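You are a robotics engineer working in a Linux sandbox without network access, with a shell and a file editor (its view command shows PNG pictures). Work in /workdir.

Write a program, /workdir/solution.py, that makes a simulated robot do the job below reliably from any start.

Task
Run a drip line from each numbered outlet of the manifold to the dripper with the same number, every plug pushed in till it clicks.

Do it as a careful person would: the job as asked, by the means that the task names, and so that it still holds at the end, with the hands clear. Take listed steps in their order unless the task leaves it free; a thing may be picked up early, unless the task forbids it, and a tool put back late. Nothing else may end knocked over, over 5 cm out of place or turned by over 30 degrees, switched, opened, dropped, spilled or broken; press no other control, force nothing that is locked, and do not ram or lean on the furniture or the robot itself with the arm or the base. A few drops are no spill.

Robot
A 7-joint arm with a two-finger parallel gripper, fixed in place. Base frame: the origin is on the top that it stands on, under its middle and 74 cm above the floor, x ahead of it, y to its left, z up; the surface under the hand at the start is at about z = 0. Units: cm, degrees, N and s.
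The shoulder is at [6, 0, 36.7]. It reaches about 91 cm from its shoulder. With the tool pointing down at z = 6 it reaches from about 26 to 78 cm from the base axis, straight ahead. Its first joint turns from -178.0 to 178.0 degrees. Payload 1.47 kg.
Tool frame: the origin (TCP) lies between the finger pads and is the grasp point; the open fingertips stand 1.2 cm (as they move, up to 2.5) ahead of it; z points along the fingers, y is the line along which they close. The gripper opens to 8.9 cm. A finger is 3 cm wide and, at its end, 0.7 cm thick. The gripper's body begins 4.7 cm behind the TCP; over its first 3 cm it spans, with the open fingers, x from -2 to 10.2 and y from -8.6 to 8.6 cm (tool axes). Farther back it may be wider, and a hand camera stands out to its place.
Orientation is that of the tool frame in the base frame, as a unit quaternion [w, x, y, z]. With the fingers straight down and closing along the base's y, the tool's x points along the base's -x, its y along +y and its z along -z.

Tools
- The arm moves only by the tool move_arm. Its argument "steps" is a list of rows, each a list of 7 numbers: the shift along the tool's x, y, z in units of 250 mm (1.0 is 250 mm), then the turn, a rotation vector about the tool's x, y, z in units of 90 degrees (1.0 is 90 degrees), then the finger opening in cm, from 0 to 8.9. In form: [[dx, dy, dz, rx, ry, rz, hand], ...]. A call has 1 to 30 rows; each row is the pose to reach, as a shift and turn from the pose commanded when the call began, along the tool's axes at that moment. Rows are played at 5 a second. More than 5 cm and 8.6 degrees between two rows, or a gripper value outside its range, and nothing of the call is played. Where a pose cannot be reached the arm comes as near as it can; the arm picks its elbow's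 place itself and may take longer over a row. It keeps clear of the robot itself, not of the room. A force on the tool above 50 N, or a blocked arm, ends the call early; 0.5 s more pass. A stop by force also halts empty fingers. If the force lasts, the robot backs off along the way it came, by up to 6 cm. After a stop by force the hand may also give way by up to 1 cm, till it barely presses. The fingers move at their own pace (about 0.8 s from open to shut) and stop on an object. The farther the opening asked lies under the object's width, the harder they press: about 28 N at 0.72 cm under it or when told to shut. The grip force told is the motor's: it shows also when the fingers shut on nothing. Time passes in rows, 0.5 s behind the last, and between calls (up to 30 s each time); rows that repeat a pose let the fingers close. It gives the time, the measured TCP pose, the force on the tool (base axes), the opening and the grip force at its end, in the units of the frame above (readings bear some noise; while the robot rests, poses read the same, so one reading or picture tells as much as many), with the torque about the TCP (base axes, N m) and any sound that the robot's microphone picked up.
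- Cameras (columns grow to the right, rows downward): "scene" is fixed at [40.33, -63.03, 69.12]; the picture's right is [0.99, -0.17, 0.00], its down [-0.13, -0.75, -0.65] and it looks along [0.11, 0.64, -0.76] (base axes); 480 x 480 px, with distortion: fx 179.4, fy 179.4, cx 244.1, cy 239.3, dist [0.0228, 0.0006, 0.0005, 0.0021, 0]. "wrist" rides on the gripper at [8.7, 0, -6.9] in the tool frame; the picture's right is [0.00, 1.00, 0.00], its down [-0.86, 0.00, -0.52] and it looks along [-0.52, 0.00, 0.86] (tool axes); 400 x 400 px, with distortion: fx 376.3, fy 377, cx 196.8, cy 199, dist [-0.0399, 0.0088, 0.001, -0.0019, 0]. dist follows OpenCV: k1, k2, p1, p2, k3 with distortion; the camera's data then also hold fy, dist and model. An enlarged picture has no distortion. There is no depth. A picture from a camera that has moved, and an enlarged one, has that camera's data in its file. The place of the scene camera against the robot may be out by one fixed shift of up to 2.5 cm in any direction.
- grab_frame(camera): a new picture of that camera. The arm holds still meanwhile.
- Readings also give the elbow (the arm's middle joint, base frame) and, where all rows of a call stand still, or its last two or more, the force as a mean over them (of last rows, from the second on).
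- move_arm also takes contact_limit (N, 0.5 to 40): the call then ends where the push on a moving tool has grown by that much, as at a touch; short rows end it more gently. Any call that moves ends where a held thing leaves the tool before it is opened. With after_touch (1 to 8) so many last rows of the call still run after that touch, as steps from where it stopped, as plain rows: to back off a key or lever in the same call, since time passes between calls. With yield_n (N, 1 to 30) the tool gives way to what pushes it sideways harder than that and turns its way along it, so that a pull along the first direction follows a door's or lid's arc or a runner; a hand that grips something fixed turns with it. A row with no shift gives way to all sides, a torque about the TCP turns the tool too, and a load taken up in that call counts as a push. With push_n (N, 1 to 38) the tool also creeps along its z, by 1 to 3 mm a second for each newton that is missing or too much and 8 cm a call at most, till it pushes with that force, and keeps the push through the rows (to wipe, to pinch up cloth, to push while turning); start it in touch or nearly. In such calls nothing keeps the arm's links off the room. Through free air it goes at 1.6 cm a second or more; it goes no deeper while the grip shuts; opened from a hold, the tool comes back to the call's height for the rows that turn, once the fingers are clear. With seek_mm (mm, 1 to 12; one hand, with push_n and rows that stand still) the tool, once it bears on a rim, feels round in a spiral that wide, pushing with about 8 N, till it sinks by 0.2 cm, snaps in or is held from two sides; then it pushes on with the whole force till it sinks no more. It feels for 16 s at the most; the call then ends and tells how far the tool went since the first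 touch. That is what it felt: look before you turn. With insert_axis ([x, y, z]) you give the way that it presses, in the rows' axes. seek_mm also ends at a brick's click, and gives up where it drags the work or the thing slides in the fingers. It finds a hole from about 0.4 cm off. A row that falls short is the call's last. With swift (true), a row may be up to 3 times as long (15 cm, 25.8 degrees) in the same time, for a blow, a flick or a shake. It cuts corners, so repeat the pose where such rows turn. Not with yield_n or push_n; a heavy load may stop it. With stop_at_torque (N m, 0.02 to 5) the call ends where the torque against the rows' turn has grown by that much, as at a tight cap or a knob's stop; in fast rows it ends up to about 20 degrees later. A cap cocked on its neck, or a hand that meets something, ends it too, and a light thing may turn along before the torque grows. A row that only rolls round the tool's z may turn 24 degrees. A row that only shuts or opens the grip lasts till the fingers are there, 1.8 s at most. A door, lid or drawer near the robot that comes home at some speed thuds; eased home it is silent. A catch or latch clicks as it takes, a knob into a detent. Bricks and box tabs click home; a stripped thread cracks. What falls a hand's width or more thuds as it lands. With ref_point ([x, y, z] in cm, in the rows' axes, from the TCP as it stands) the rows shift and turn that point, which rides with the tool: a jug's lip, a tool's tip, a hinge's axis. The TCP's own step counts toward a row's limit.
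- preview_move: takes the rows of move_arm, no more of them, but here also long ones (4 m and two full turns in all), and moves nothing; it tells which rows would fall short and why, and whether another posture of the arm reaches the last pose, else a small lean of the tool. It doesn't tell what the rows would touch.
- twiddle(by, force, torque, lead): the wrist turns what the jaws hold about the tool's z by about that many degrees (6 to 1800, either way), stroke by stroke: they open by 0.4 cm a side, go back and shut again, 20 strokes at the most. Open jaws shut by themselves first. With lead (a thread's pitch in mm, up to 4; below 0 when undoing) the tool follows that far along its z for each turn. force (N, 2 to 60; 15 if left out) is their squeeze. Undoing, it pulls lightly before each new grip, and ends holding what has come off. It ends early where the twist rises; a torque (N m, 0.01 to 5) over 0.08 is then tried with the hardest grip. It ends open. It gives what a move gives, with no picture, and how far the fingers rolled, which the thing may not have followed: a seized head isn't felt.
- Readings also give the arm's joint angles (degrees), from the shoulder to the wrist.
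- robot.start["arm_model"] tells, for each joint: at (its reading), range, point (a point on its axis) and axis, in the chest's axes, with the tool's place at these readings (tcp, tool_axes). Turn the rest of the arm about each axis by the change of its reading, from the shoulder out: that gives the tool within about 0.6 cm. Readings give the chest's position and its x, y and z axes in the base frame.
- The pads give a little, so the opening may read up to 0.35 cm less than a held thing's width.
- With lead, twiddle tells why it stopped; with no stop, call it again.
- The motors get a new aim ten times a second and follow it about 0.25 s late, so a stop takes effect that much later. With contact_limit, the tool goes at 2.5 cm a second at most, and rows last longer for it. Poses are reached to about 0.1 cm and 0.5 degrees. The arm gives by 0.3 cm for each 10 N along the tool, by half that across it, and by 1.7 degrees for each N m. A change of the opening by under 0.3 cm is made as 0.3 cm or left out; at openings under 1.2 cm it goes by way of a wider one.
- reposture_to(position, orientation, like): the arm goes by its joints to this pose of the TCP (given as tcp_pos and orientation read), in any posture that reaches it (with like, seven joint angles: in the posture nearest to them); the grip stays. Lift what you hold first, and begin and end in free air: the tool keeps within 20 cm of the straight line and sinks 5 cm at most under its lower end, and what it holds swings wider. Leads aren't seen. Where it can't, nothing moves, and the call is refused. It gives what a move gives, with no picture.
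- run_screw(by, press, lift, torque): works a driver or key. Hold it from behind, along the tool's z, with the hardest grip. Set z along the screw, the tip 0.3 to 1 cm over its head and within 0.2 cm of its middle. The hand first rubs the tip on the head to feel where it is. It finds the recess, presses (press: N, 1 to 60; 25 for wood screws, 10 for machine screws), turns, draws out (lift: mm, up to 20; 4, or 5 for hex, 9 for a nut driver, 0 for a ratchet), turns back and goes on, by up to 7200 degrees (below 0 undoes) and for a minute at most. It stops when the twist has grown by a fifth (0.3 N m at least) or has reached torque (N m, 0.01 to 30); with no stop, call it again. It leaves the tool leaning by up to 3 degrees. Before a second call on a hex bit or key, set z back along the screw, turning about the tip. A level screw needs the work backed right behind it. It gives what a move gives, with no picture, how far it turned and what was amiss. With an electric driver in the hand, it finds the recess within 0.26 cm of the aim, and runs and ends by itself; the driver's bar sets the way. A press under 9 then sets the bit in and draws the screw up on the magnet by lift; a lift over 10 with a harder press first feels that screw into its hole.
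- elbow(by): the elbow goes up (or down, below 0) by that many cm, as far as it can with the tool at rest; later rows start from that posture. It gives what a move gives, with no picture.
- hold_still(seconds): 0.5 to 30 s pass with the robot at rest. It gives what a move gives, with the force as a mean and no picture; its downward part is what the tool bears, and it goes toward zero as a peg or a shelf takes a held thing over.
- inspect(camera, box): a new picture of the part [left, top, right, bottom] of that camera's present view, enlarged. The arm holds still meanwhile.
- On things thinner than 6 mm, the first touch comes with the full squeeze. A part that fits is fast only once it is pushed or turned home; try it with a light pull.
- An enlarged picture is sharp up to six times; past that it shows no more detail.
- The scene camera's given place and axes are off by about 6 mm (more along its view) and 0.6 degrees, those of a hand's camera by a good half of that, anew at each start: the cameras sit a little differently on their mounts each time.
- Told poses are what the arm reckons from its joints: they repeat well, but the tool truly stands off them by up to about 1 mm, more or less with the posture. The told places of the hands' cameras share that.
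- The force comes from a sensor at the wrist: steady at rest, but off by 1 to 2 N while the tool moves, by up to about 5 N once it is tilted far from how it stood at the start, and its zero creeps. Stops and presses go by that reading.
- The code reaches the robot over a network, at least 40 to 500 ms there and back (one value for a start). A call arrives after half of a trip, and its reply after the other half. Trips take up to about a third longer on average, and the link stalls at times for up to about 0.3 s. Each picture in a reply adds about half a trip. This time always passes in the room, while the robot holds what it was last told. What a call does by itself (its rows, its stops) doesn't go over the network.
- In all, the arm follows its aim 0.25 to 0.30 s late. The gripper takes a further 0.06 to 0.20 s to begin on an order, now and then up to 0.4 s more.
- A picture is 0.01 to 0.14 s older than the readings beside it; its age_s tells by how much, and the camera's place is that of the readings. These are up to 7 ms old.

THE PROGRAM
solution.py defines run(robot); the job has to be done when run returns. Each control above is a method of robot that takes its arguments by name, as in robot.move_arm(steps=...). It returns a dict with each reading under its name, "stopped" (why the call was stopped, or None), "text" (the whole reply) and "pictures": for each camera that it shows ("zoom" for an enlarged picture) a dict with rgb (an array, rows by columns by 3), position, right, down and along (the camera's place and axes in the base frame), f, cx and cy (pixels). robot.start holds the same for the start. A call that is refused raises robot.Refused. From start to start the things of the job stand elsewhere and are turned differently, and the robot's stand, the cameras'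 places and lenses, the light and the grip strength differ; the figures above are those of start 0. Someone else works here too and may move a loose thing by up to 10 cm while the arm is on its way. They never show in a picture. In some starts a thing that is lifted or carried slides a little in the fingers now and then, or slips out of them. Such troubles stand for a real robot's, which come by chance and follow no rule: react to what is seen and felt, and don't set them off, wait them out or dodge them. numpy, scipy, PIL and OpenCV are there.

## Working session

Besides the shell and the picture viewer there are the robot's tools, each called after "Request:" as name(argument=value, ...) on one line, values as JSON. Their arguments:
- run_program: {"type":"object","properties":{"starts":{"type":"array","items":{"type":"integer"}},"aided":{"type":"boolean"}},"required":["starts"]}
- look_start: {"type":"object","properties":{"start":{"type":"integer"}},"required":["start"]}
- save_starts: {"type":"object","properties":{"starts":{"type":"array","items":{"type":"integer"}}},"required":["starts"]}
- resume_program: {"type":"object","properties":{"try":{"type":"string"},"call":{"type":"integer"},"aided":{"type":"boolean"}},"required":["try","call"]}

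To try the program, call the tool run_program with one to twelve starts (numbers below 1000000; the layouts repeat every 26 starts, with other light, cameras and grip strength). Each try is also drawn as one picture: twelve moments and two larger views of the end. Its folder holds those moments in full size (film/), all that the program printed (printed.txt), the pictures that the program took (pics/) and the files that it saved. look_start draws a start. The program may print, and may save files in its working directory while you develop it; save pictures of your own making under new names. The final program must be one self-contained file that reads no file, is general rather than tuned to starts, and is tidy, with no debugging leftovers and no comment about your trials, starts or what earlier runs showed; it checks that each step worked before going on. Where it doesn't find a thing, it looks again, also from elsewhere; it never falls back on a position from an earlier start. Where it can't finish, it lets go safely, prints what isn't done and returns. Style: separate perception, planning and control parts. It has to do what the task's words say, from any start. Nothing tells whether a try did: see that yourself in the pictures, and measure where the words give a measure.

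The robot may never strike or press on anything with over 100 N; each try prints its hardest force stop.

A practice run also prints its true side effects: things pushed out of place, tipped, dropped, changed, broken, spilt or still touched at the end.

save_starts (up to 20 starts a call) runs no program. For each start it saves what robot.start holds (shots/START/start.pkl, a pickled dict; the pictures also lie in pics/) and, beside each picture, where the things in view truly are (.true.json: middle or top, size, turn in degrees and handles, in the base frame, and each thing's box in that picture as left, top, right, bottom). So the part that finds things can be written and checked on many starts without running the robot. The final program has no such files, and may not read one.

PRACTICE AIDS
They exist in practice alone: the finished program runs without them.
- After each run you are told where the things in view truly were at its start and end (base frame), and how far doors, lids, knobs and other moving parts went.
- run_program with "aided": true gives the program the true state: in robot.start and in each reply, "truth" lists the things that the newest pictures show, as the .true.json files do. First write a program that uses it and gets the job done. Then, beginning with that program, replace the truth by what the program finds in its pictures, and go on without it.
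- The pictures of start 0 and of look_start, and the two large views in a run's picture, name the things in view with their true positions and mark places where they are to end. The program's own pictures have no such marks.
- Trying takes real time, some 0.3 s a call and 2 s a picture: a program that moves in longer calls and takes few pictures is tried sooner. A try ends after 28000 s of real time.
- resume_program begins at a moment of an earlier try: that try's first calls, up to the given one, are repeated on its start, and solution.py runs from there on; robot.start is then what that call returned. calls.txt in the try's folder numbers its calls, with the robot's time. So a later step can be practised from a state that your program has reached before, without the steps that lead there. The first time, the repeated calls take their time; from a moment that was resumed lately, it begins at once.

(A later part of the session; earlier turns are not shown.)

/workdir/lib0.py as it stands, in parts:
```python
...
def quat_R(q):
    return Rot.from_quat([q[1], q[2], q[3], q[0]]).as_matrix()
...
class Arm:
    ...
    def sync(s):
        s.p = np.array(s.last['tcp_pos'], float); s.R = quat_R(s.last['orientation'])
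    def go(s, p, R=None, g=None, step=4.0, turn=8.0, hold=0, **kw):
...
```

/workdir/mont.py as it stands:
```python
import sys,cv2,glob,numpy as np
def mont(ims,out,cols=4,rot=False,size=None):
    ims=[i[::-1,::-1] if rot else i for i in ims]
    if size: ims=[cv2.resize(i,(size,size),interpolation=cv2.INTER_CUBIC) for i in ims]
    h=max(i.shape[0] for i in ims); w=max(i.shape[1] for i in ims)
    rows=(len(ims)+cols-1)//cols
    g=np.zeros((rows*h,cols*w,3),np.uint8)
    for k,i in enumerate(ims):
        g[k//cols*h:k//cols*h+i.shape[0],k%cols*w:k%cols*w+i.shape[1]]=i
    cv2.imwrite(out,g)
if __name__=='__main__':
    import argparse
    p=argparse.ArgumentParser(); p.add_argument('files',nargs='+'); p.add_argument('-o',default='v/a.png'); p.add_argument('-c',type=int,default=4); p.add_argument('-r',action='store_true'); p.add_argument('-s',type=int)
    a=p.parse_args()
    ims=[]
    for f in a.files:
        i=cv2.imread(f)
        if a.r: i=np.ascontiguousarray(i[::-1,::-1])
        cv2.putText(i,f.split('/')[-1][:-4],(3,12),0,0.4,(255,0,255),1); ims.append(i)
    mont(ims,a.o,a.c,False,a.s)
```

View /workdir/v/a.png

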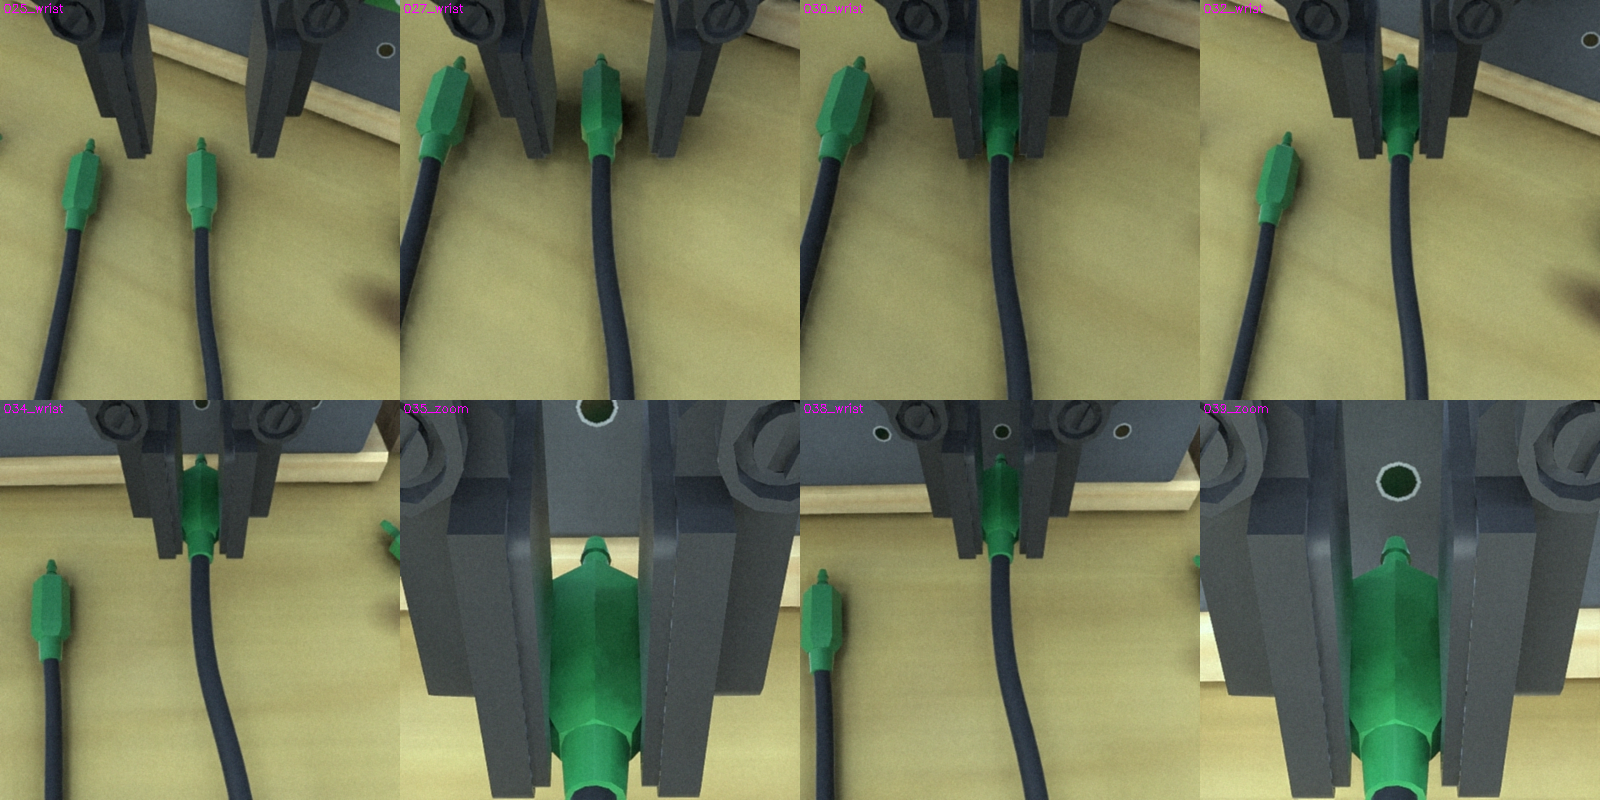

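```bash
cd /workdir; cat runs/006_start0/calls.txt | tail -5; cat >> lib0.py <<'EOF'
STD=('time_s','tcp_pos','orientation','contact_force','moment','finger_gap','finger_force','joint angles','elbow','chest position','chest axes',"joints allow a turn about the tool's z of")
def short(r,tag=''):
    print(tag,*[r.get(k) for k in ('time_s','tcp_pos','orientation','contact_force','moment','finger_gap','finger_force')], [l for l in r['text'].split('\n') if l.split(':')[0] not in STD], [k for k in r if k not in STD and k not in ('text','stopped','pictures','truth','mean force')])
EOF
cat lib0.py > solution.py; cat >> solution.py <<'EOF'

def run(robot):
    a = Arm(robot); a.g=0
    log=[]
    short(robot.start)
    for x in np.arange(35.0,33.3,-0.12):
        r=a.go([x,-10.38,6.66],hold=2); short(r)
        if abs(r['contact_force'][0])>35: break
        if abs(x-34.64)<0.01 or abs(x-34.28)<0.01: log.append(robot.inspect(camera='wrist', box=[117,240,277,400]))
    log.append(robot.inspect(camera='wrist', box=[117,240,277,400]))
    r=a.go(a.p+[0.3,0,0],hold=2); short(r)
    r=a.go(a.p+[0.3,0,0],hold=2); short(r)
    r=a.go(a.p-[0.3,0,0],hold=2); short(r)
    r=a.go(a.p,g=2.5,hold=2); short(r)
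    log.append(robot.inspect(camera='wrist', box=[117,240,277,400]))
    r=a.go(a.p+[0,0,4],hold=1); short(r)
    log.append(robot.grab_frame(camera='wrist'))
    r=a.go([48,-10,25],g=8.9); short(r)
    log.append(robot.grab_frame(camera='wrist'))
    pickle.dump(log, open('log.pkl','wb'))
EOF
```

```text
27 44.7 s grab_frame
28 44.9 s inspect
29 46.4 s move_arm
30 46.5 s grab_frame
31 46.7 s inspect
```

Request:
resume_program(try="runs/006_start0", call=29, aided=true)

```text
start 0: the program ran to its end; ended at 75 s after 27 calls; force stops 0; side effects: none; picture: runs/007_start0/film.png
truly, at the start (base frame, cm): drip line middle [50.3, -34.2, 0.8]; drip line plug middle [42.8, -43.4, 0.8], turned 130.0 degrees; drip line plug middle [39.3, -38.8, 0.8], turned 123.0 degrees; drip line middle [49.8, -31.3, 0.5]; drip line plug middle [37.6, -30.6, 0.7], turned 72.0 degrees; drip line plug middle [42.2, -21.1, 0.7], turned 49.0 degrees; drip line middle [49.2, -6.7, 0.3]; drip line plug middle [40.6, -14.6, 0.7], turned 120.0 degrees; drip line plug middle [38.1, -10.3, 0.7], turned 120.0 degrees; drip line middle [44.6, 6.5, 0.4]; drip line plug middle [36.7, -1.1, 0.7], turned 120.0 degrees; drip line middle [62.1, 13.9, 0.3]; drip line plug middle [51.4, 9.0, 0.7], turned 103.0 degrees; drip line plug middle [50.3, 13.8, 0.7], turned 103.0 degrees
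truly, at the end (base frame, cm): drip line middle [50.3, -34.2, 0.8]; drip line plug middle [42.8, -43.4, 0.8], turned 130.0 degrees; drip line plug middle [39.3, -38.8, 0.8], turned 123.0 degrees; drip line middle [49.8, -31.3, 0.5]; drip line plug middle [37.6, -30.6, 0.7], turned 72.0 degrees; drip line plug middle [42.2, -21.1, 0.7], turned 49.0 degrees; drip line middle [45.6, -12.1, 1.6]; drip line plug middle [35.8, -18.6, 0.7], turned 108.0 degrees; drip line plug middle [33.3, -10.4, 4.5], turned 90.0 degrees; drip line middle [44.6, 6.5, 0.4]; drip line plug middle [36.7, -1.1, 0.7], turned 120.0 degrees; drip line plug middle [34.1, 3.3, 0.7], turned 120.0 degrees; drip line middle [62.1, 13.9, 0.3]
'mean force: [0.24, 0.12, -0.16]'] []
 51.5 [34.66, -10.34, 6.69] [-0.001, 1.0, -0.001, -0.003] [0.3, 0.0, -0.1] [0.01, 0.03, -0.01] 1.2 28.3 ['mean force: [0.31, 0.05, -0.1]'] []
 52.9 [34.57, -10.33, 6.7] [-0.001, 1.0, -0.001, -0.003] [0.2, 0.0, 0.0] [0.01, 0.02, 0.0] 1.2 28.1 ['mean force: [0.22, 0.02, -0.06]'] []
 54.1 [34.46, -10.29, 6.67] [-0.001, 1.0, -0.001, -0.003] [0.4, 0.1, 0.1] [0.0, 0.05, 0.0] 1.2 28.0 ['mean force: [0.29, 0.12, -0.06]'] []
 55.4 [34.35, -10.39, 6.7] [-0.001, 1.0, -0.001, -0.003] [0.2, 0.2, -0.1] [-0.04, 0.03, 0.0] 1.2 27.8 ['mean force: [0.19, 0.13, -0.14]'] []
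 56.8 [34.24, -10.35, 6.6] [0.0, 1.0, -0.001, 0.0] [2.8, -0.5, -4.2] [-0.02, -0.11, 0.02] 1.2 27.7 ['mean force: [2.22, -0.29, -3.87]'] []
 58.1 [34.19, -10.35, 6.61] [0.0, 1.0, -0.001, 0.001] [3.7, -1.2, -5.0] [0.01, -0.18, 0.02] 1.2 28.2 ['mean force: [3.63, -0.98, -5.04]'] []
 59.3 [34.11, -10.35, 6.6] [-0.001, 1.0, -0.001, 0.002] [5.4, 1.0, -6.0] [0.06, -0.24, -0.03] 1.2 28.2 ['mean force: [5.32, 1.22, -5.88]'] []
 60.6 [34.07, -10.35, 6.61] [-0.001, 1.0, -0.001, 0.003] [6.7, 1.7, -6.6] [0.02, -0.27, -0.05] 1.2 28.1 ['mean force: [6.54, 1.64, -6.48]'] []
 61.8 [34.03, -10.34, 6.62] [0.0, 1.0, -0.001, 0.004] [8.4, 1.7, -7.5] [0.04, -0.32, -0.06] 1.2 27.9 ['mean force: [8.46, 1.71, -7.75]'] []
 63.1 [33.98, -10.34, 6.62] [0.0, 1.0, -0.001, 0.005] [9.0, 1.8, -5.6] [0.05, -0.28, -0.06] 1.2 27.5 ['mean force: [8.92, 1.89, -5.49]'] []
 64.3 [33.98, -10.34, 6.62] [0.0, 1.0, -0.001, 0.005] [9.7, 1.9, -6.0] [0.05, -0.29, -0.07] 1.2 28.3 ['mean force: [9.63, 2.01, -5.92]'] []
 65.6 [33.85, -10.34, 6.62] [0.0, 1.0, -0.001, 0.005] [9.0, 1.4, -5.6] [0.04, -0.3, -0.05] 1.2 28.1 ['mean force: [8.9, 1.52, -5.59]'] []
 67.0 [33.86, -10.33, 6.6] [0.0, 1.0, -0.001, 0.002] [5.6, -0.7, -6.4] [-0.04, -0.23, 0.01] 1.2 27.8 ['mean force: [5.6, -0.82, -6.17]'] []
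 68.3 [33.88, -10.34, 6.57] [-0.001, 1.0, -0.002, -0.003] [-1.5, -0.3, -3.3] [0.01, -0.01, -0.01] 1.2 27.6 ['mean force: [-0.16, -0.48, -3.32]'] []
 69.5 [33.87, -10.33, 6.6] [0.0, 1.0, -0.001, 0.002] [2.8, -0.8, -5.2] [0.02, -0.17, 0.0] 1.2 28.0 ['mean force: [2.85, -0.74, -5.29]'] []
 71.4 [33.86, -10.33, 6.59] [0.0, 1.0, 0.0, 0.002] [0.3, 0.0, 0.2] [0.01, 0.03, -0.02] 2.53 0.0 ['mean force: [0.19, -0.04, 0.14]'] []
 72.8 [33.56, -10.31, 10.66] [-0.001, 1.0, 0.0, -0.003] [0.1, 0.1, -0.2] [-0.01, 0.01, -0.02] 2.53 0.1 [] []
 74.8 [47.99, -9.84, 25.04] [0.0, 1.0, -0.002, -0.002] [0.1, 0.0, 0.3] [0.01, -0.01, -0.01] 8.88 0.0 [] []
```

```bash
cd /workdir; d=$(ls -d runs/* | tail -1); cat $d/printed.txt; python3 mont.py -r -c 3 $(ls $d/pics/*.png | tail -n 6)
```

```text
 46.4 [36.02, -10.39, 6.66] [-0.001, 1.0, -0.001, -0.002] [0.4, 0.0, -0.2] [0.01, 0.06, 0.0] 1.2 28.0 ['mean force: [0.24, 0.04, -0.15]'] ['arm_model']
 47.7 [35.03, -10.35, 6.64] [-0.001, 1.0, -0.001, -0.002] [0.2, 0.1, -0.1] [-0.01, 0.02, 0.0] 1.2 27.8 ['mean force: [0.09, 0.03, -0.07]'] []
 49.0 [34.96, -10.31, 6.63] [-0.001, 1.0, -0.001, -0.002] [0.2, -0.2, -0.2] [0.03, 0.02, 0.0] 1.2 27.9 ['mean force: [0.22, 0.02, -0.22]'] []
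 50.2 [34.73, -10.32, 6.7] [-0.001, 1.0, -0.002, -0.004] [0.3, 0.2, -0.2] [-0.03, 0.04, -0.01] 1.2 27.8 ['mean force: [0.24, 0.12, -0.16]'] []
 51.5 [34.66, -10.34, 6.69] [-0.001, 1.0, -0.001, -0.003] [0.3, 0.0, -0.1] [0.01, 0.03, -0.01] 1.2 28.3 ['mean force: [0.31, 0.05, -0.1]'] []
 52.9 [34.57, -10.33, 6.7] [-0.001, 1.0, -0.001, -0.003] [0.2, 0.0, 0.0] [0.01, 0.02, 0.0] 1.2 28.1 ['mean force: [0.22, 0.02, -0.06]'] []
 54.1 [34.46, -10.29, 6.67] [-0.001, 1.0, -0.001, -0.003] [0.4, 0.1, 0.1] [0.0, 0.05, 0.0] 1.2 28.0 ['mean force: [0.29, 0.12, -0.06]'] []
 55.4 [34.35, -10.39, 6.7] [-0.001, 1.0, -0.001, -0.003] [0.2, 0.2, -0.1] [-0.04, 0.03, 0.0] 1.2 27.8 ['mean force: [0.19, 0.13, -0.14]'] []
 56.8 [34.24, -10.35, 6.6] [0.0, 1.0, -0.001, 0.0] [2.8, -0.5, -4.2] [-0.02, -0.11, 0.02] 1.2 27.7 ['mean force: [2.22, -0.29, -3.87]'] []
 58.1 [34.19, -10.35, 6.61] [0.0, 1.0, -0.001, 0.001] [3.7, -1.2, -5.0] [0.01, -0.18, 0.02] 1.2 28.2 ['mean force: [3.63, -0.98, -5.04]'] []
 59.3 [34.11, -10.35, 6.6] [-0.001, 1.0, -0.001, 0.002] [5.4, 1.0, -6.0] [0.06, -0.24, -0.03] 1.2 28.2 ['mean force: [5.32, 1.22, -5.88]'] []
 60.6 [34.07, -10.35, 6.61] [-0.001, 1.0, -0.001, 0.003] [6.7, 1.7, -6.6] [0.02, -0.27, -0.05] 1.2 28.1 ['mean force: [6.54, 1.64, -6.48]'] []
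 61.8 [34.03, -10.34, 6.62] [0.0, 1.0, -0.001, 0.004] [8.4, 1.7, -7.5] [0.04, -0.32, -0.06] 1.2 27.9 ['mean force: [8.46, 1.71, -7.75]'] []
 63.1 [33.98, -10.34, 6.62] [0.0, 1.0, -0.001, 0.005] [9.0, 1.8, -5.6] [0.05, -0.28, -0.06] 1.2 27.5 ['mean force: [8.92, 1.89, -5.49]'] []
 64.3 [33.98, -10.34, 6.62] [0.0, 1.0, -0.001, 0.005] [9.7, 1.9, -6.0] [0.05, -0.29, -0.07] 1.2 28.3 ['mean force: [9.63, 2.01, -5.92]'] []
 65.6 [33.85, -10.34, 6.62] [0.0, 1.0, -0.001, 0.005] [9.0, 1.4, -5.6] [0.04, -0.3, -0.05] 1.2 28.1 ['mean force: [8.9, 1.52, -5.59]'] []
 67.0 [33.86, -10.33, 6.6] [0.0, 1.0, -0.001, 0.002] [5.6, -0.7, -6.4] [-0.04, -0.23, 0.01] 1.2 27.8 ['mean force: [5.6, -0.82, -6.17]'] []
 68.3 [33.88, -10.34, 6.57] [-0.001, 1.0, -0.002, -0.003] [-1.5, -0.3, -3.3] [0.01, -0.01, -0.01] 1.2 27.6 ['mean force: [-0.16, -0.48, -3.32]'] []
 69.5 [33.87, -10.33, 6.6] [0.0, 1.0, -0.001, 0.002] [2.8, -0.8, -5.2] [0.02, -0.17, 0.0] 1.2 28.0 ['mean force: [2.85, -0.74, -5.29]'] []
 71.4 [33.86, -10.33, 6.59] [0.0, 1.0, 0.0, 0.002] [0.3, 0.0, 0.2] [0.01, 0.03, -0.02] 2.53 0.0 ['mean force: [0.19, -0.04, 0.14]'] []
 72.8 [33.56, -10.31, 10.66] [-0.001, 1.0, 0.0, -0.003] [0.1, 0.1, -0.2] [-0.01, 0.01, -0.02] 2.53 0.1 [] []
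 74.8 [47.99, -9.84, 25.04] [0.0, 1.0, -0.002, -0.002] [0.1, 0.0, 0.3] [0.01, -0.01, -0.01] 8.88 0.0 [] []
```

View /workdir/v/a.png

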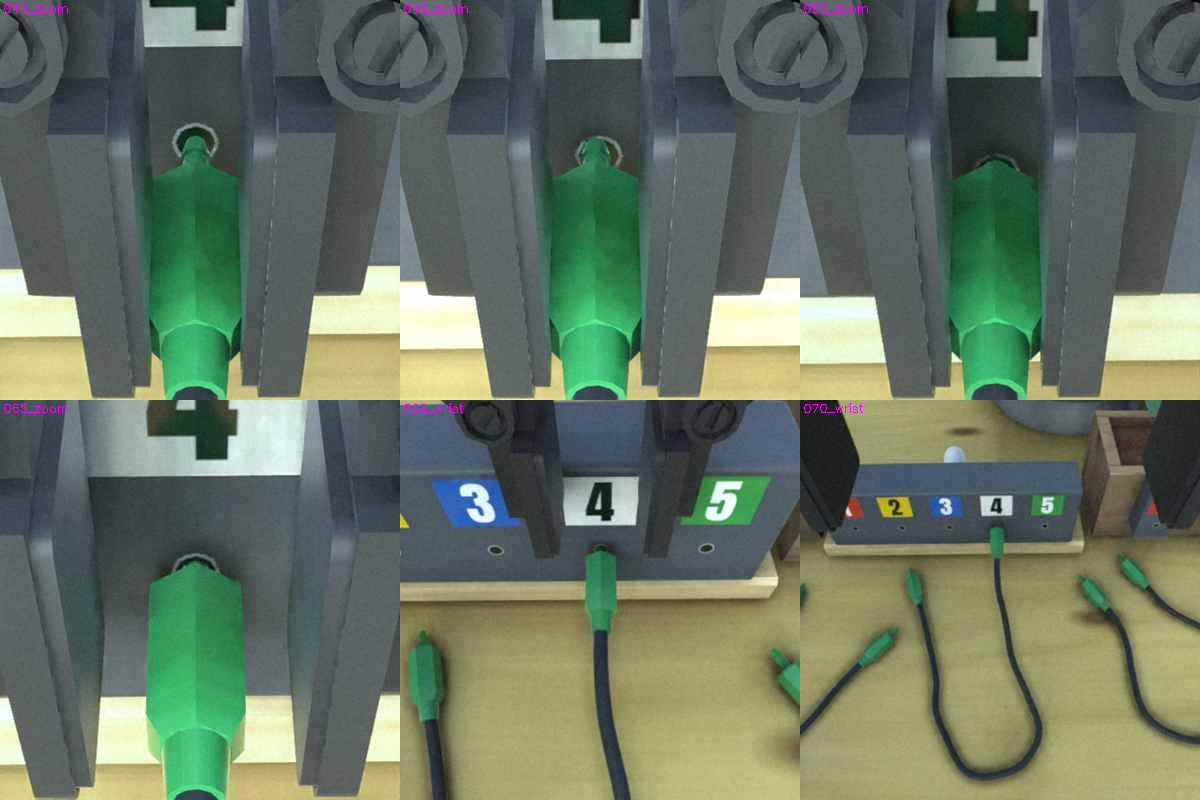

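```bash
cd /workdir; cat lib0.py > solution.py; cat >> solution.py <<'EOF'

def run(robot):
    a = Arm(robot); a.g=0
    log=[]
    short(robot.start)
    for x in np.arange(34.4,31.5,-0.2):
        r=a.go([x,-10.38,6.52],hold=2); short(r)
        if abs(r['contact_force'][0])>35: break
    log.append(robot.inspect(camera='wrist', box=[117,240,277,400]))
    x=r['tcp_pos'][0]
    for d in (0,0.2,0.4,0.6,0):
        r=a.go([x+d,-10.38,6.52],hold=2); short(r)
    r=a.go(a.p,g=2.5,hold=2); short(r)
    log.append(robot.inspect(camera='wrist', box=[117,240,277,400]))
    r=a.go(a.p+[0,0,4],hold=1); short(r)
    log.append(robot.grab_frame(camera='wrist'))
    r=a.go([48,-10,25],g=8.9); short(r)
    log.append(robot.grab_frame(camera='wrist'))
    pickle.dump(log, open('log.pkl','wb'))
EOF
```

```text
(no output)
```

Request:
resume_program(try="runs/006_start0", call=29, aided=true)

```text
start 0: the program ran to its end; ended at 77 s after 27 calls; force stops 0; side effects: none; picture: runs/008_start0/film.png
truly, at the start (base frame, cm): drip line middle [50.3, -34.2, 0.8]; drip line plug middle [42.8, -43.4, 0.8], turned 130.0 degrees; drip line plug middle [39.3, -38.8, 0.8], turned 123.0 degrees; drip line middle [49.8, -31.3, 0.5]; drip line plug middle [37.6, -30.6, 0.7], turned 72.0 degrees; drip line plug middle [42.2, -21.1, 0.7], turned 49.0 degrees; drip line middle [49.2, -6.7, 0.3]; drip line plug middle [40.6, -14.6, 0.7], turned 120.0 degrees; drip line plug middle [38.1, -10.3, 0.7], turned 120.0 degrees; drip line middle [44.6, 6.5, 0.4]; drip line plug middle [36.7, -1.1, 0.7], turned 120.0 degrees; drip line middle [62.1, 13.9, 0.3]; drip line plug middle [51.4, 9.0, 0.7], turned 103.0 degrees; drip line plug middle [50.3, 13.8,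 0.7], turned 103.0 degrees
truly, at the end (base frame, cm): drip line middle [50.3, -34.2, 0.8]; drip line plug middle [42.8, -43.4, 0.8], turned 130.0 degrees; drip line plug middle [39.3, -38.8, 0.8], turned 123.0 degrees; drip line middle [49.8, -31.3, 0.5]; drip line plug middle [37.6, -30.6, 0.7], turned 72.0 degrees; drip line plug middle [42.2, -21.1, 0.7], turned 49.0 degrees; drip line middle [45.4, -12.0, 1.7]; drip line plug middle [35.6, -18.7, 0.7], turned 108.0 degrees; drip line plug middle [33.2, -10.4, 4.6], turned 90.0 degrees; drip line middle [44.6, 6.5, 0.4]; drip line plug middle [36.7, -1.1, 0.7], turned 120.0 degrees; drip line plug middle [34.1, 3.3, 0.7], turned 120.0 degrees; drip line middle [62.1, 13.9, 0.3]
]
 54.0 [33.85, -10.33, 6.57] [0.0, 1.0, -0.001, 0.004] [9.8, 1.6, -4.8] [0.03, -0.26, -0.04] 1.2 28.5 ['mean force: [9.61, 1.55, -4.83]'] []
 55.2 [33.83, -10.33, 6.57] [0.0, 1.0, -0.001, 0.006] [10.8, 1.6, -3.4] [0.07, -0.26, -0.05] 1.2 27.8 ['mean force: [10.81, 1.57, -4.38]'] []
 56.5 [33.79, -10.33, 6.58] [0.001, 1.0, 0.0, 0.008] [13.1, 1.1, -5.2] [0.03, -0.34, -0.03] 1.2 27.6 ['mean force: [12.89, 1.19, -4.86]'] []
 57.7 [33.71, -10.35, 6.6] [0.001, 1.0, 0.001, 0.01] [16.4, 3.3, -7.1] [0.07, -0.48, -0.09] 1.2 28.2 ['mean force: [16.28, 3.26, -7.12]'] []
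 59.0 [33.69, -10.34, 6.61] [0.001, 1.0, 0.001, 0.013] [18.8, 3.5, -9.0] [0.09, -0.54, -0.09] 1.2 27.8 ['mean force: [18.67, 3.51, -9.12]'] []
 60.2 [33.68, -10.34, 6.62] [0.002, 1.0, 0.001, 0.016] [21.9, 2.9, -11.7] [0.08, -0.66, -0.09] 1.2 27.7 ['mean force: [21.91, 2.9, -11.77]'] []
 61.5 [33.65, -10.32, 6.68] [0.002, 1.0, 0.002, 0.018] [25.7, 4.4, -13.6] [0.13, -0.72, -0.11] 1.2 27.9 ['mean force: [25.62, 4.52, -13.59]'] []
 62.7 [33.61, -10.32, 6.72] [0.002, 1.0, 0.002, 0.019] [27.2, 4.9, -12.8] [0.11, -0.7, -0.13] 1.2 27.5 ['mean force: [27.1, 4.72, -13.17]'] []
 64.0 [33.55, -10.32, 6.77] [0.003, 1.0, 0.002, 0.02] [29.3, 4.8, -13.3] [0.12, -0.73, -0.13] 1.2 27.6 ['mean force: [29.37, 4.85, -13.31]'] []
 65.2 [33.45, -10.31, 6.83] [0.003, 1.0, 0.003, 0.021] [30.5, 5.6, -12.2] [0.09, -0.7, -0.13] 1.2 28.1 ['mean force: [30.23, 5.21, -12.34]'] []
 66.7 [33.55, -10.33, 6.73] [-0.001, 1.0, -0.002, -0.004] [1.8, 0.4, 5.6] [0.01, 0.13, -0.03] 1.2 27.8 ['mean force: [2.41, 0.47, 5.68]'] []
 67.9 [33.57, -10.34, 6.72] [-0.002, 1.0, -0.002, -0.007] [-0.7, 0.8, 8.0] [0.02, 0.26, -0.03] 1.2 27.6 ['mean force: [-0.82, 0.78, 7.87]'] []
 69.2 [33.58, -10.34, 6.7] [-0.001, 1.0, -0.002, -0.01] [-4.6, -0.9, 10.0] [-0.06, 0.4, 0.01] 1.2 27.7 ['mean force: [-4.58, -0.91, 10.08]'] []
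 70.4 [33.6, -10.34, 6.68] [-0.002, 1.0, -0.002, -0.013] [-7.7, -0.5, 12.3] [-0.03, 0.51, 0.01] 1.2 27.2 ['mean force: [-7.57, -0.5, 12.2]'] []
 71.7 [33.56, -10.33, 6.73] [-0.001, 1.0, -0.002, -0.003] [1.7, 0.8, 6.7] [0.01, 0.15, -0.02] 1.2 28.0 ['mean force: [1.64, 0.76, 6.06]'] []
 73.5 [33.56, -10.33, 6.73] [-0.001, 1.0, -0.002, -0.003] [0.1, 0.0, 0.2] [0.0, 0.0, -0.01] 2.53 0.1 ['mean force: [0.34, 0.01, 0.21]'] []
 75.0 [33.41, -10.32, 10.56] [-0.001, 1.0, -0.002, -0.003] [0.1, -0.2, 0.0] [0.03, 0.0, -0.01] 2.53 0.0 [] []
 77.0 [48.05, -9.89, 25.04] [0.001, 1.0, -0.002, -0.002] [0.3, -0.1, 0.0] [0.02, 0.03, -0.01] 8.88 0.0 [] []
```

```bash
cd /workdir; d=$(ls -d runs/* | tail -1); cat $d/printed.txt; python3 mont.py -r -c 4 $(ls $d/pics/*.png | tail -n 4)
```

```text
 46.4 [36.02, -10.39, 6.66] [-0.001, 1.0, -0.001, -0.002] [0.4, 0.0, -0.2] [0.01, 0.06, 0.0] 1.2 28.0 ['mean force: [0.24, 0.04, -0.15]'] ['arm_model']
 47.6 [34.37, -10.37, 6.51] [-0.001, 1.0, -0.001, -0.002] [0.2, 0.0, 0.1] [0.0, 0.03, 0.0] 1.2 27.8 ['mean force: [0.04, 0.01, -0.1]'] []
 49.0 [34.26, -10.33, 6.54] [-0.001, 1.0, -0.001, -0.002] [1.6, -0.6, -0.2] [0.02, -0.01, 0.01] 1.2 27.9 ['mean force: [1.22, -0.31, -0.08]'] []
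 50.2 [34.19, -10.33, 6.53] [0.0, 1.0, -0.001, -0.001] [3.1, -0.7, -1.1] [-0.04, -0.06, 0.02] 1.2 28.2 ['mean force: [3.16, -0.73, -1.02]'] []
 51.5 [34.1, -10.33, 6.55] [-0.001, 1.0, -0.001, 0.001] [5.9, 1.7, -2.5] [0.02, -0.15, -0.04] 1.2 27.9 ['mean force: [5.77, 1.68, -2.37]'] []
 52.7 [33.88, -10.34, 6.56] [0.0, 1.0, -0.001, 0.003] [7.3, 1.0, -3.5] [0.03, -0.19, -0.03] 1.2 28.1 ['mean force: [7.42, 1.17, -3.47]'] []
 54.0 [33.85, -10.33, 6.57] [0.0, 1.0, -0.001, 0.004] [9.8, 1.6, -4.8] [0.03, -0.26, -0.04] 1.2 28.5 ['mean force: [9.61, 1.55, -4.83]'] []
 55.2 [33.83, -10.33, 6.57] [0.0, 1.0, -0.001, 0.006] [10.8, 1.6, -3.4] [0.07, -0.26, -0.05] 1.2 27.8 ['mean force: [10.81, 1.57, -4.38]'] []
 56.5 [33.79, -10.33, 6.58] [0.001, 1.0, 0.0, 0.008] [13.1, 1.1, -5.2] [0.03, -0.34, -0.03] 1.2 27.6 ['mean force: [12.89, 1.19, -4.86]'] []
 57.7 [33.71, -10.35, 6.6] [0.001, 1.0, 0.001, 0.01] [16.4, 3.3, -7.1] [0.07, -0.48, -0.09] 1.2 28.2 ['mean force: [16.28, 3.26, -7.12]'] []
 59.0 [33.69, -10.34, 6.61] [0.001, 1.0, 0.001, 0.013] [18.8, 3.5, -9.0] [0.09, -0.54, -0.09] 1.2 27.8 ['mean force: [18.67, 3.51, -9.12]'] []
 60.2 [33.68, -10.34, 6.62] [0.002, 1.0, 0.001, 0.016] [21.9, 2.9, -11.7] [0.08, -0.66, -0.09] 1.2 27.7 ['mean force: [21.91, 2.9, -11.77]'] []
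 61.5 [33.65, -10.32, 6.68] [0.002, 1.0, 0.002, 0.018] [25.7, 4.4, -13.6] [0.13, -0.72, -0.11] 1.2 27.9 ['mean force: [25.62, 4.52, -13.59]'] []
 62.7 [33.61, -10.32, 6.72] [0.002, 1.0, 0.002, 0.019] [27.2, 4.9, -12.8] [0.11, -0.7, -0.13] 1.2 27.5 ['mean force: [27.1, 4.72, -13.17]'] []
 64.0 [33.55, -10.32, 6.77] [0.003, 1.0, 0.002, 0.02] [29.3, 4.8, -13.3] [0.12, -0.73, -0.13] 1.2 27.6 ['mean force: [29.37, 4.85, -13.31]'] []
 65.2 [33.45, -10.31, 6.83] [0.003, 1.0, 0.003, 0.021] [30.5, 5.6, -12.2] [0.09, -0.7, -0.13] 1.2 28.1 ['mean force: [30.23, 5.21, -12.34]'] []
 66.7 [33.55, -10.33, 6.73] [-0.001, 1.0, -0.002, -0.004] [1.8, 0.4, 5.6] [0.01, 0.13, -0.03] 1.2 27.8 ['mean force: [2.41, 0.47, 5.68]'] []
 67.9 [33.57, -10.34, 6.72] [-0.002, 1.0, -0.002, -0.007] [-0.7, 0.8, 8.0] [0.02, 0.26, -0.03] 1.2 27.6 ['mean force: [-0.82, 0.78, 7.87]'] []
 69.2 [33.58, -10.34, 6.7] [-0.001, 1.0, -0.002, -0.01] [-4.6, -0.9, 10.0] [-0.06, 0.4, 0.01] 1.2 27.7 ['mean force: [-4.58, -0.91, 10.08]'] []
 70.4 [33.6, -10.34, 6.68] [-0.002, 1.0, -0.002, -0.013] [-7.7, -0.5, 12.3] [-0.03, 0.51, 0.01] 1.2 27.2 ['mean force: [-7.57, -0.5, 12.2]'] []
 71.7 [33.56, -10.33, 6.73] [-0.001, 1.0, -0.002, -0.003] [1.7, 0.8, 6.7] [0.01, 0.15, -0.02] 1.2 28.0 ['mean force: [1.64, 0.76, 6.06]'] []
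 73.5 [33.56, -10.33, 6.73] [-0.001, 1.0, -0.002, -0.003] [0.1, 0.0, 0.2] [0.0, 0.0, -0.01] 2.53 0.1 ['mean force: [0.34, 0.01, 0.21]'] []
 75.0 [33.41, -10.32, 10.56] [-0.001, 1.0, -0.002, -0.003] [0.1, -0.2, 0.0] [0.03, 0.0, -0.01] 2.53 0.0 [] []
 77.0 [48.05, -9.89, 25.04] [0.001, 1.0, -0.002, -0.002] [0.3, -0.1, 0.0] [0.02, 0.03, -0.01] 8.88 0.0 [] []
```

View /workdir/v/a.png

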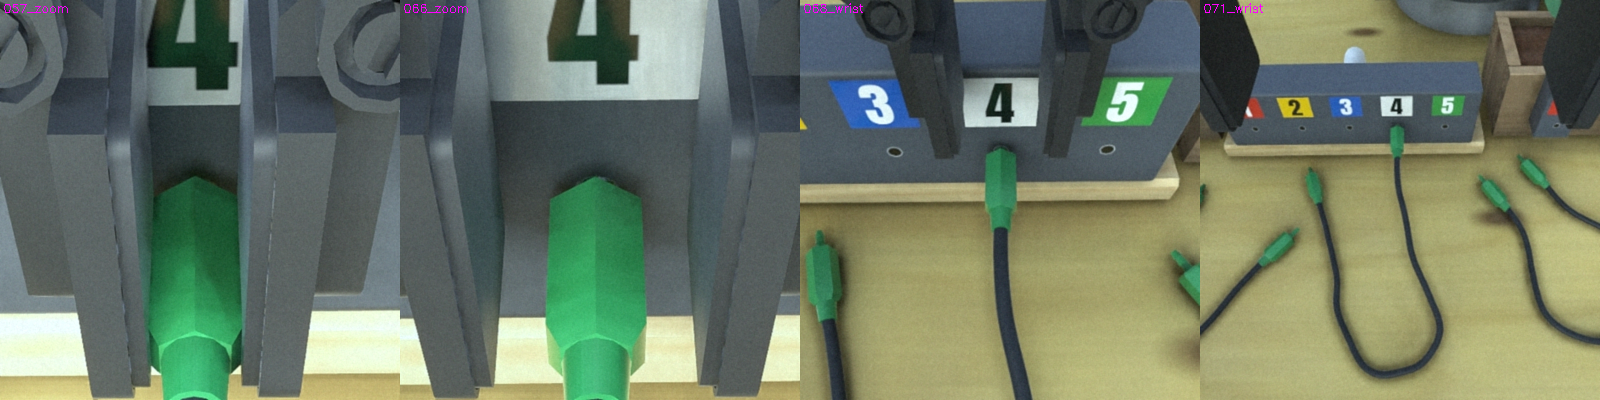

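```bash
cd /workdir; cat lib0.py > solution.py; cat >> solution.py <<'EOF'

def run(robot):
    a = Arm(robot); a.g=0
    log=[]
    r=a.go([34.6,-10.38,6.54],hold=2); short(r)
    r=robot.move_arm(steps=[[0,0,0,0,0,0,0]]*5, push_n=28, seek_mm=3, insert_axis=[-1,0,0]); print(r['text']); a.last=r; a.sync()
    log.append(robot.inspect(camera='wrist', box=[157,300,237,380]))
    r=robot.hold_still(seconds=0.5); short(r)
    for k in range(22):
        r=robot.move_arm(steps=[[0.2/25,0,0,0,0,0,0]]*3); short(r)
    log.append(robot.inspect(camera='wrist', box=[157,300,237,380]))
    pickle.dump(log, open('log.pkl','wb'))
EOF
```

```text
(no output)
```

Request:
resume_program(try="runs/006_start0", call=29, aided=true)

```text
start 0: the program ran to its end; ended at 84 s after 27 calls; force stops 0; side effects: drip3 line b is still touched; picture: runs/009_start0/film.png
truly, at the start (base frame, cm): drip line middle [50.3, -34.2, 0.8]; drip line plug middle [42.8, -43.4, 0.8], turned 130.0 degrees; drip line plug middle [39.3, -38.8, 0.8], turned 123.0 degrees; drip line middle [49.8, -31.3, 0.5]; drip line plug middle [37.6, -30.6, 0.7], turned 72.0 degrees; drip line plug middle [42.2, -21.1, 0.7], turned 49.0 degrees; drip line middle [49.2, -6.7, 0.3]; drip line plug middle [40.6, -14.6, 0.7], turned 120.0 degrees; drip line plug middle [38.1, -10.3, 0.7], turned 120.0 degrees; drip line middle [44.6, 6.5, 0.4]; drip line plug middle [36.7, -1.1, 0.7], turned 120.0 degrees; drip line middle [62.1, 13.9, 0.3]; drip line plug middle [51.4, 9.0, 0.7], turned 103.0 degrees; drip line plug middle [50.3, 13.8, 0.7], turned 103.0 degrees
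truly, at the end (base frame, cm): drip line middle [50.3, -34.2, 0.8]; drip line plug middle [42.8, -43.4, 0.8], turned 130.0 degrees; drip line plug middle [39.3, -38.8, 0.8], turned 123.0 degrees; drip line middle [49.8, -31.3, 0.5]; drip line plug middle [37.6, -30.6, 0.7], turned 72.0 degrees; drip line plug middle [42.2, -21.1, 0.7], turned 49.0 degrees; drip line middle [48.4, -13.4, 2.2]; drip line plug middle [36.7, -18.1, 0.7], turned 101.0 degrees; drip line plug middle [37.5, -10.4, 5.4], turned 90.0 degrees; drip line middle [44.6, 6.5, 0.4]; drip line plug middle [36.7, -1.1, 0.7], turned 120.0 degrees; drip line middle [62.1, 13.9, 0.3]
-0.001, 0.069] [-12.6, -4.7, -0.7] [-0.11, 0.36, 0.1] 1.2 27.5 ['mean force: [-12.47, -4.66, -0.58]'] []
 63.5 [33.45, -10.33, 6.77] [-0.001, 0.998, -0.001, 0.066] [-15.7, -5.2, 1.0] [-0.14, 0.47, 0.11] 1.2 27.6 ['mean force: [-15.7, -5.16, 0.97]'] []
 64.8 [34.75, -10.3, 7.05] [0.001, 0.997, 0.002, 0.08] [0.2, 0.1, 0.0] [-0.02, 0.03, -0.01] 1.2 28.3 ['mean force: [-1.22, -0.18, -0.22]'] []
 66.0 [34.96, -10.36, 7.04] [0.001, 0.997, 0.002, 0.08] [-0.1, 0.2, 0.0] [-0.02, -0.01, 0.0] 1.2 27.7 ['mean force: [-0.03, 0.1, -0.08]'] []
 67.3 [35.15, -10.31, 7.12] [0.001, 0.997, 0.002, 0.08] [-0.1, 0.0, 0.0] [0.01, -0.01, 0.01] 1.2 27.9 ['mean force: [0.03, 0.08, 0.0]'] []
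 68.5 [35.35, -10.32, 7.11] [0.001, 0.997, 0.002, 0.08] [0.1, -0.1, 0.1] [0.01, 0.03, 0.0] 1.2 27.5 ['mean force: [0.1, -0.02, -0.01]'] []
 69.8 [35.55, -10.36, 7.11] [0.001, 0.997, 0.002, 0.08] [-0.2, 0.0, -0.1] [0.0, -0.02, -0.01] 1.2 27.6 ['mean force: [-0.01, 0.01, -0.01]'] []
 71.0 [35.75, -10.29, 7.2] [0.001, 0.997, 0.002, 0.08] [-0.1, 0.2, 0.1] [-0.03, 0.01, -0.02] 1.2 28.3 ['mean force: [0.0, 0.16, 0.03]'] []
 72.3 [35.91, -10.32, 7.2] [0.001, 0.997, 0.002, 0.08] [0.0, 0.2, -0.1] [-0.03, 0.01, -0.02] 1.2 27.8 ['mean force: [-0.03, 0.18, 0.04]'] []
 73.5 [36.13, -10.37, 7.29] [0.001, 0.997, 0.002, 0.08] [-0.3, 0.2, 0.0] [-0.03, -0.03, -0.02] 1.2 28.0 ['mean force: [-0.08, 0.17, 0.03]'] []
 74.8 [36.35, -10.29, 7.26] [0.001, 0.997, 0.002, 0.08] [0.0, 0.1, 0.1] [-0.01, 0.01, -0.01] 1.2 28.1 ['mean force: [-0.04, 0.0, 0.05]'] []
 76.0 [36.52, -10.32, 7.25] [0.001, 0.997, 0.002, 0.08] [0.0, 0.0, 0.1] [0.0, 0.01, -0.01] 1.2 27.0 ['mean force: [0.01, 0.03, 0.13]'] []
 77.3 [36.72, -10.36, 7.36] [0.001, 0.997, 0.002, 0.08] [0.0, 0.2, 0.2] [-0.02, 0.02, -0.03] 1.2 27.4 ['mean force: [0.03, 0.09, 0.16]'] []
 78.6 [36.92, -10.27, 7.34] [0.001, 0.997, 0.002, 0.08] [0.2, 0.1, 0.3] [-0.01, 0.04, -0.01] 1.2 27.8 ['mean force: [-0.02, 0.07, 0.21]'] []
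 79.8 [37.11, -10.32, 7.43] [0.001, 0.997, 0.002, 0.08] [0.1, -0.2, 0.2] [0.02, 0.03, -0.01] 1.2 27.5 ['mean force: [0.01, -0.04, 0.2]'] []
 81.1 [37.3, -10.35, 7.41] [0.001, 0.997, 0.002, 0.08] [0.0, 0.0, 0.0] [-0.01, 0.02, -0.01] 1.2 27.9 ['mean force: [-0.01, 0.07, 0.1]'] []
 82.3 [37.53, -10.31, 7.51] [0.001, 0.997, 0.002, 0.08] [0.1, 0.0, 0.0] [-0.01, 0.03, -0.02] 1.2 28.0 ['mean force: [-0.03, 0.11, -0.02]'] []
 83.6 [37.74, -10.32, 7.49] [0.001, 0.997, 0.002, 0.08] [0.0, 0.1, 0.1] [-0.02, 0.01, -0.01] 1.2 27.6 ['mean force: [-0.01, 0.14, 0.07]'] []
```

```bash
cd /workdir; d=$(ls -d runs/* | tail -1); cat $d/printed.txt; python3 mont.py -r -c 4 $(ls $d/pics/*.png | tail -n 2)
```

```text
 47.6 [34.64, -10.38, 6.55] [-0.001, 1.0, -0.001, -0.002] [0.2, 0.0, 0.2] [-0.01, 0.03, 0.0] 1.2 27.8 ['mean force: [0.11, 0.06, -0.05]'] []
time_s: 54.7
tcp_pos: [33.4, -10.32, 6.81]
orientation: [0.001, 0.997, 0.001, 0.079]
contact_force: [1.3, 0.8, 0.2]
mean force: [13.01, 0.29, 0.69]
moment: [-0.01, 0.13, -0.03]
finger_gap: 1.2
finger_force: 27.9
joint angles: [-45.7, 12.2, 24.7, 169.4, 11.1, -9.1, -33.1]
elbow: [15.1, -6.2, 64.29]
joints allow a turn about the tool's z of: [360.0, -320.0]
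the tool went since the first touch: [-0.64, 0.01, 0.23]
chest position: [-0.01, 0.0, 36.69]
chest axes: [[1.0, 0.0, 0.0], [0.0, 1.0, 0.0], [0.0, 0.0, 1.0]]
stopped in row 5: it sank and bears again, or is held from two sides; the commanded pose is now the measured one
 56.0 [33.4, -10.32, 6.81] [0.001, 0.997, 0.001, 0.079] [1.3, 0.5, -0.1] [0.01, 0.11, -0.03] 1.2 27.7 ['mean force: [1.32, 0.63, -0.16]'] []
 57.3 [33.41, -10.33, 6.8] [0.0, 0.997, 0.001, 0.077] [-2.3, 0.4, 1.3] [-0.01, 0.21, -0.02] 1.2 28.3 ['mean force: [-2.21, 0.4, 1.28]'] []
 58.5 [33.42, -10.32, 6.8] [0.001, 0.997, 0.001, 0.075] [-5.4, -2.2, -0.9] [-0.08, 0.21, 0.03] 1.2 28.5 ['mean force: [-5.15, -2.34, -0.92]'] []
 59.8 [33.44, -10.33, 6.79] [0.0, 0.997, 0.0, 0.072] [-8.6, -2.5, 0.5] [-0.07, 0.3, 0.05] 1.2 28.0 ['mean force: [-8.22, -2.46, 0.53]'] []
 61.0 [33.44, -10.33, 6.79] [0.0, 0.997, 0.0, 0.072] [-9.5, -2.8, -1.6] [-0.09, 0.28, 0.05] 1.2 27.8 ['mean force: [-9.37, -2.81, -1.6]'] []
 62.3 [33.45, -10.33, 6.78] [0.0, 0.998, -0.001, 0.069] [-12.6, -4.7, -0.7] [-0.11, 0.36, 0.1] 1.2 27.5 ['mean force: [-12.47, -4.66, -0.58]'] []
 63.5 [33.45, -10.33, 6.77] [-0.001, 0.998, -0.001, 0.066] [-15.7, -5.2, 1.0] [-0.14, 0.47, 0.11] 1.2 27.6 ['mean force: [-15.7, -5.16, 0.97]'] []
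 64.8 [34.75, -10.3, 7.05] [0.001, 0.997, 0.002, 0.08] [0.2, 0.1, 0.0] [-0.02, 0.03, -0.01] 1.2 28.3 ['mean force: [-1.22, -0.18, -0.22]'] []
 66.0 [34.96, -10.36, 7.04] [0.001, 0.997, 0.002, 0.08] [-0.1, 0.2, 0.0] [-0.02, -0.01, 0.0] 1.2 27.7 ['mean force: [-0.03, 0.1, -0.08]'] []
 67.3 [35.15, -10.31, 7.12] [0.001, 0.997, 0.002, 0.08] [-0.1, 0.0, 0.0] [0.01, -0.01, 0.01] 1.2 27.9 ['mean force: [0.03, 0.08, 0.0]'] []
 68.5 [35.35, -10.32, 7.11] [0.001, 0.997, 0.002, 0.08] [0.1, -0.1, 0.1] [0.01, 0.03, 0.0] 1.2 27.5 ['mean force: [0.1, -0.02, -0.01]'] []
 69.8 [35.55, -10.36, 7.11] [0.001, 0.997, 0.002, 0.08] [-0.2, 0.0, -0.1] [0.0, -0.02, -0.01] 1.2 27.6 ['mean force: [-0.01, 0.01, -0.01]'] []
 71.0 [35.75, -10.29, 7.2] [0.001, 0.997, 0.002, 0.08] [-0.1, 0.2, 0.1] [-0.03, 0.01, -0.02] 1.2 28.3 ['mean force: [0.0, 0.16, 0.03]'] []
 72.3 [35.91, -10.32, 7.2] [0.001, 0.997, 0.002, 0.08] [0.0, 0.2, -0.1] [-0.03, 0.01, -0.02] 1.2 27.8 ['mean force: [-0.03, 0.18, 0.04]'] []
 73.5 [36.13, -10.37, 7.29] [0.001, 0.997, 0.002, 0.08] [-0.3, 0.2, 0.0] [-0.03, -0.03, -0.02] 1.2 28.0 ['mean force: [-0.08, 0.17, 0.03]'] []
 74.8 [36.35, -10.29, 7.26] [0.001, 0.997, 0.002, 0.08] [0.0, 0.1, 0.1] [-0.01, 0.01, -0.01] 1.2 28.1 ['mean force: [-0.04, 0.0, 0.05]'] []
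 76.0 [36.52, -10.32, 7.25] [0.001, 0.997, 0.002, 0.08] [0.0, 0.0, 0.1] [0.0, 0.01, -0.01] 1.2 27.0 ['mean force: [0.01, 0.03, 0.13]'] []
 77.3 [36.72, -10.36, 7.36] [0.001, 0.997, 0.002, 0.08] [0.0, 0.2, 0.2] [-0.02, 0.02, -0.03] 1.2 27.4 ['mean force: [0.03, 0.09, 0.16]'] []
 78.6 [36.92, -10.27, 7.34] [0.001, 0.997, 0.002, 0.08] [0.2, 0.1, 0.3] [-0.01, 0.04, -0.01] 1.2 27.8 ['mean force: [-0.02, 0.07, 0.21]'] []
 79.8 [37.11, -10.32, 7.43] [0.001, 0.997, 0.002, 0.08] [0.1, -0.2, 0.2] [0.02, 0.03, -0.01] 1.2 27.5 ['mean force: [0.01, -0.04, 0.2]'] []
 81.1 [37.3, -10.35, 7.41] [0.001, 0.997, 0.002, 0.08] [0.0, 0.0, 0.0] [-0.01, 0.02, -0.01] 1.2 27.9 ['mean force: [-0.01, 0.07, 0.1]'] []
 82.3 [37.53, -10.31, 7.51] [0.001, 0.997, 0.002, 0.08] [0.1, 0.0, 0.0] [-0.01, 0.03, -0.02] 1.2 28.0 ['mean force: [-0.03, 0.11, -0.02]'] []
 83.6 [37.74, -10.32, 7.49] [0.001, 0.997, 0.002, 0.08] [0.0, 0.1, 0.1] [-0.02, 0.01, -0.01] 1.2 27.6 ['mean force: [-0.01, 0.14, 0.07]'] []
```

View /workdir/v/a.png

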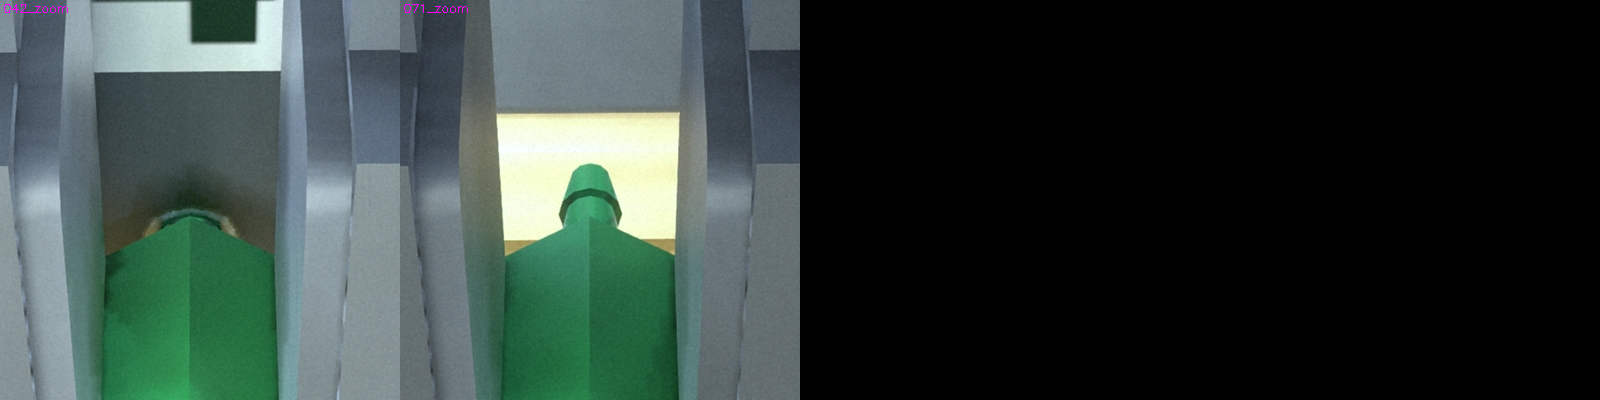

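```bash
cd /workdir; cat lib0.py > solution.py; cat >> solution.py <<'EOF'

def run(robot):
    a = Arm(robot); a.g=0
    log=[]
    r=a.go([34.6,-10.38,6.54],hold=2); short(r)
    F0=np.array(r['mean force']); R0=quat_R(r['orientation'])
    def step(dx):
        r=a.last
        F=np.array(r['mean force'])-F0
        e=Rot.from_matrix(R0@quat_R(r['orientation']).T).as_rotvec()
        p=a.p+np.array([dx,0.02*F[1],0.02*F[2]])
        R=Rot.from_rotvec(0.8*e).as_matrix()@a.R
        r=a.go(p,R,hold=2)
        print(np.round(a.p,2),r['tcp_pos'],np.round(np.degrees(Rot.from_matrix(quat_R(r['orientation'])@R0.T).as_rotvec()),2),np.round(np.array(r['mean force'])-F0,1),r['moment'],[l for l in r['text'].split('\n') if l.split(':')[0] not in STD+('mean force',)])
        return np.array(r['mean force'])-F0
    for lim in (4,7,10,13,16,22):
        print('push',lim)
        for k in range(12):
            if step(-0.2)[0]>lim: break
        print('pull')
        for k in range(12):
            if step(0.25)[0]<-3.5 or a.last['tcp_pos'][0]>34.3: break
        if a.last['tcp_pos'][0]<34.0: break
    log.append(robot.inspect(camera='wrist', box=[157,300,237,380]))
    for k in range(14):
        if step(0.25)[0]>-1 and k>3: break
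    pickle.dump(log, open('log.pkl','wb'))
EOF
```

```text
(no output)
```

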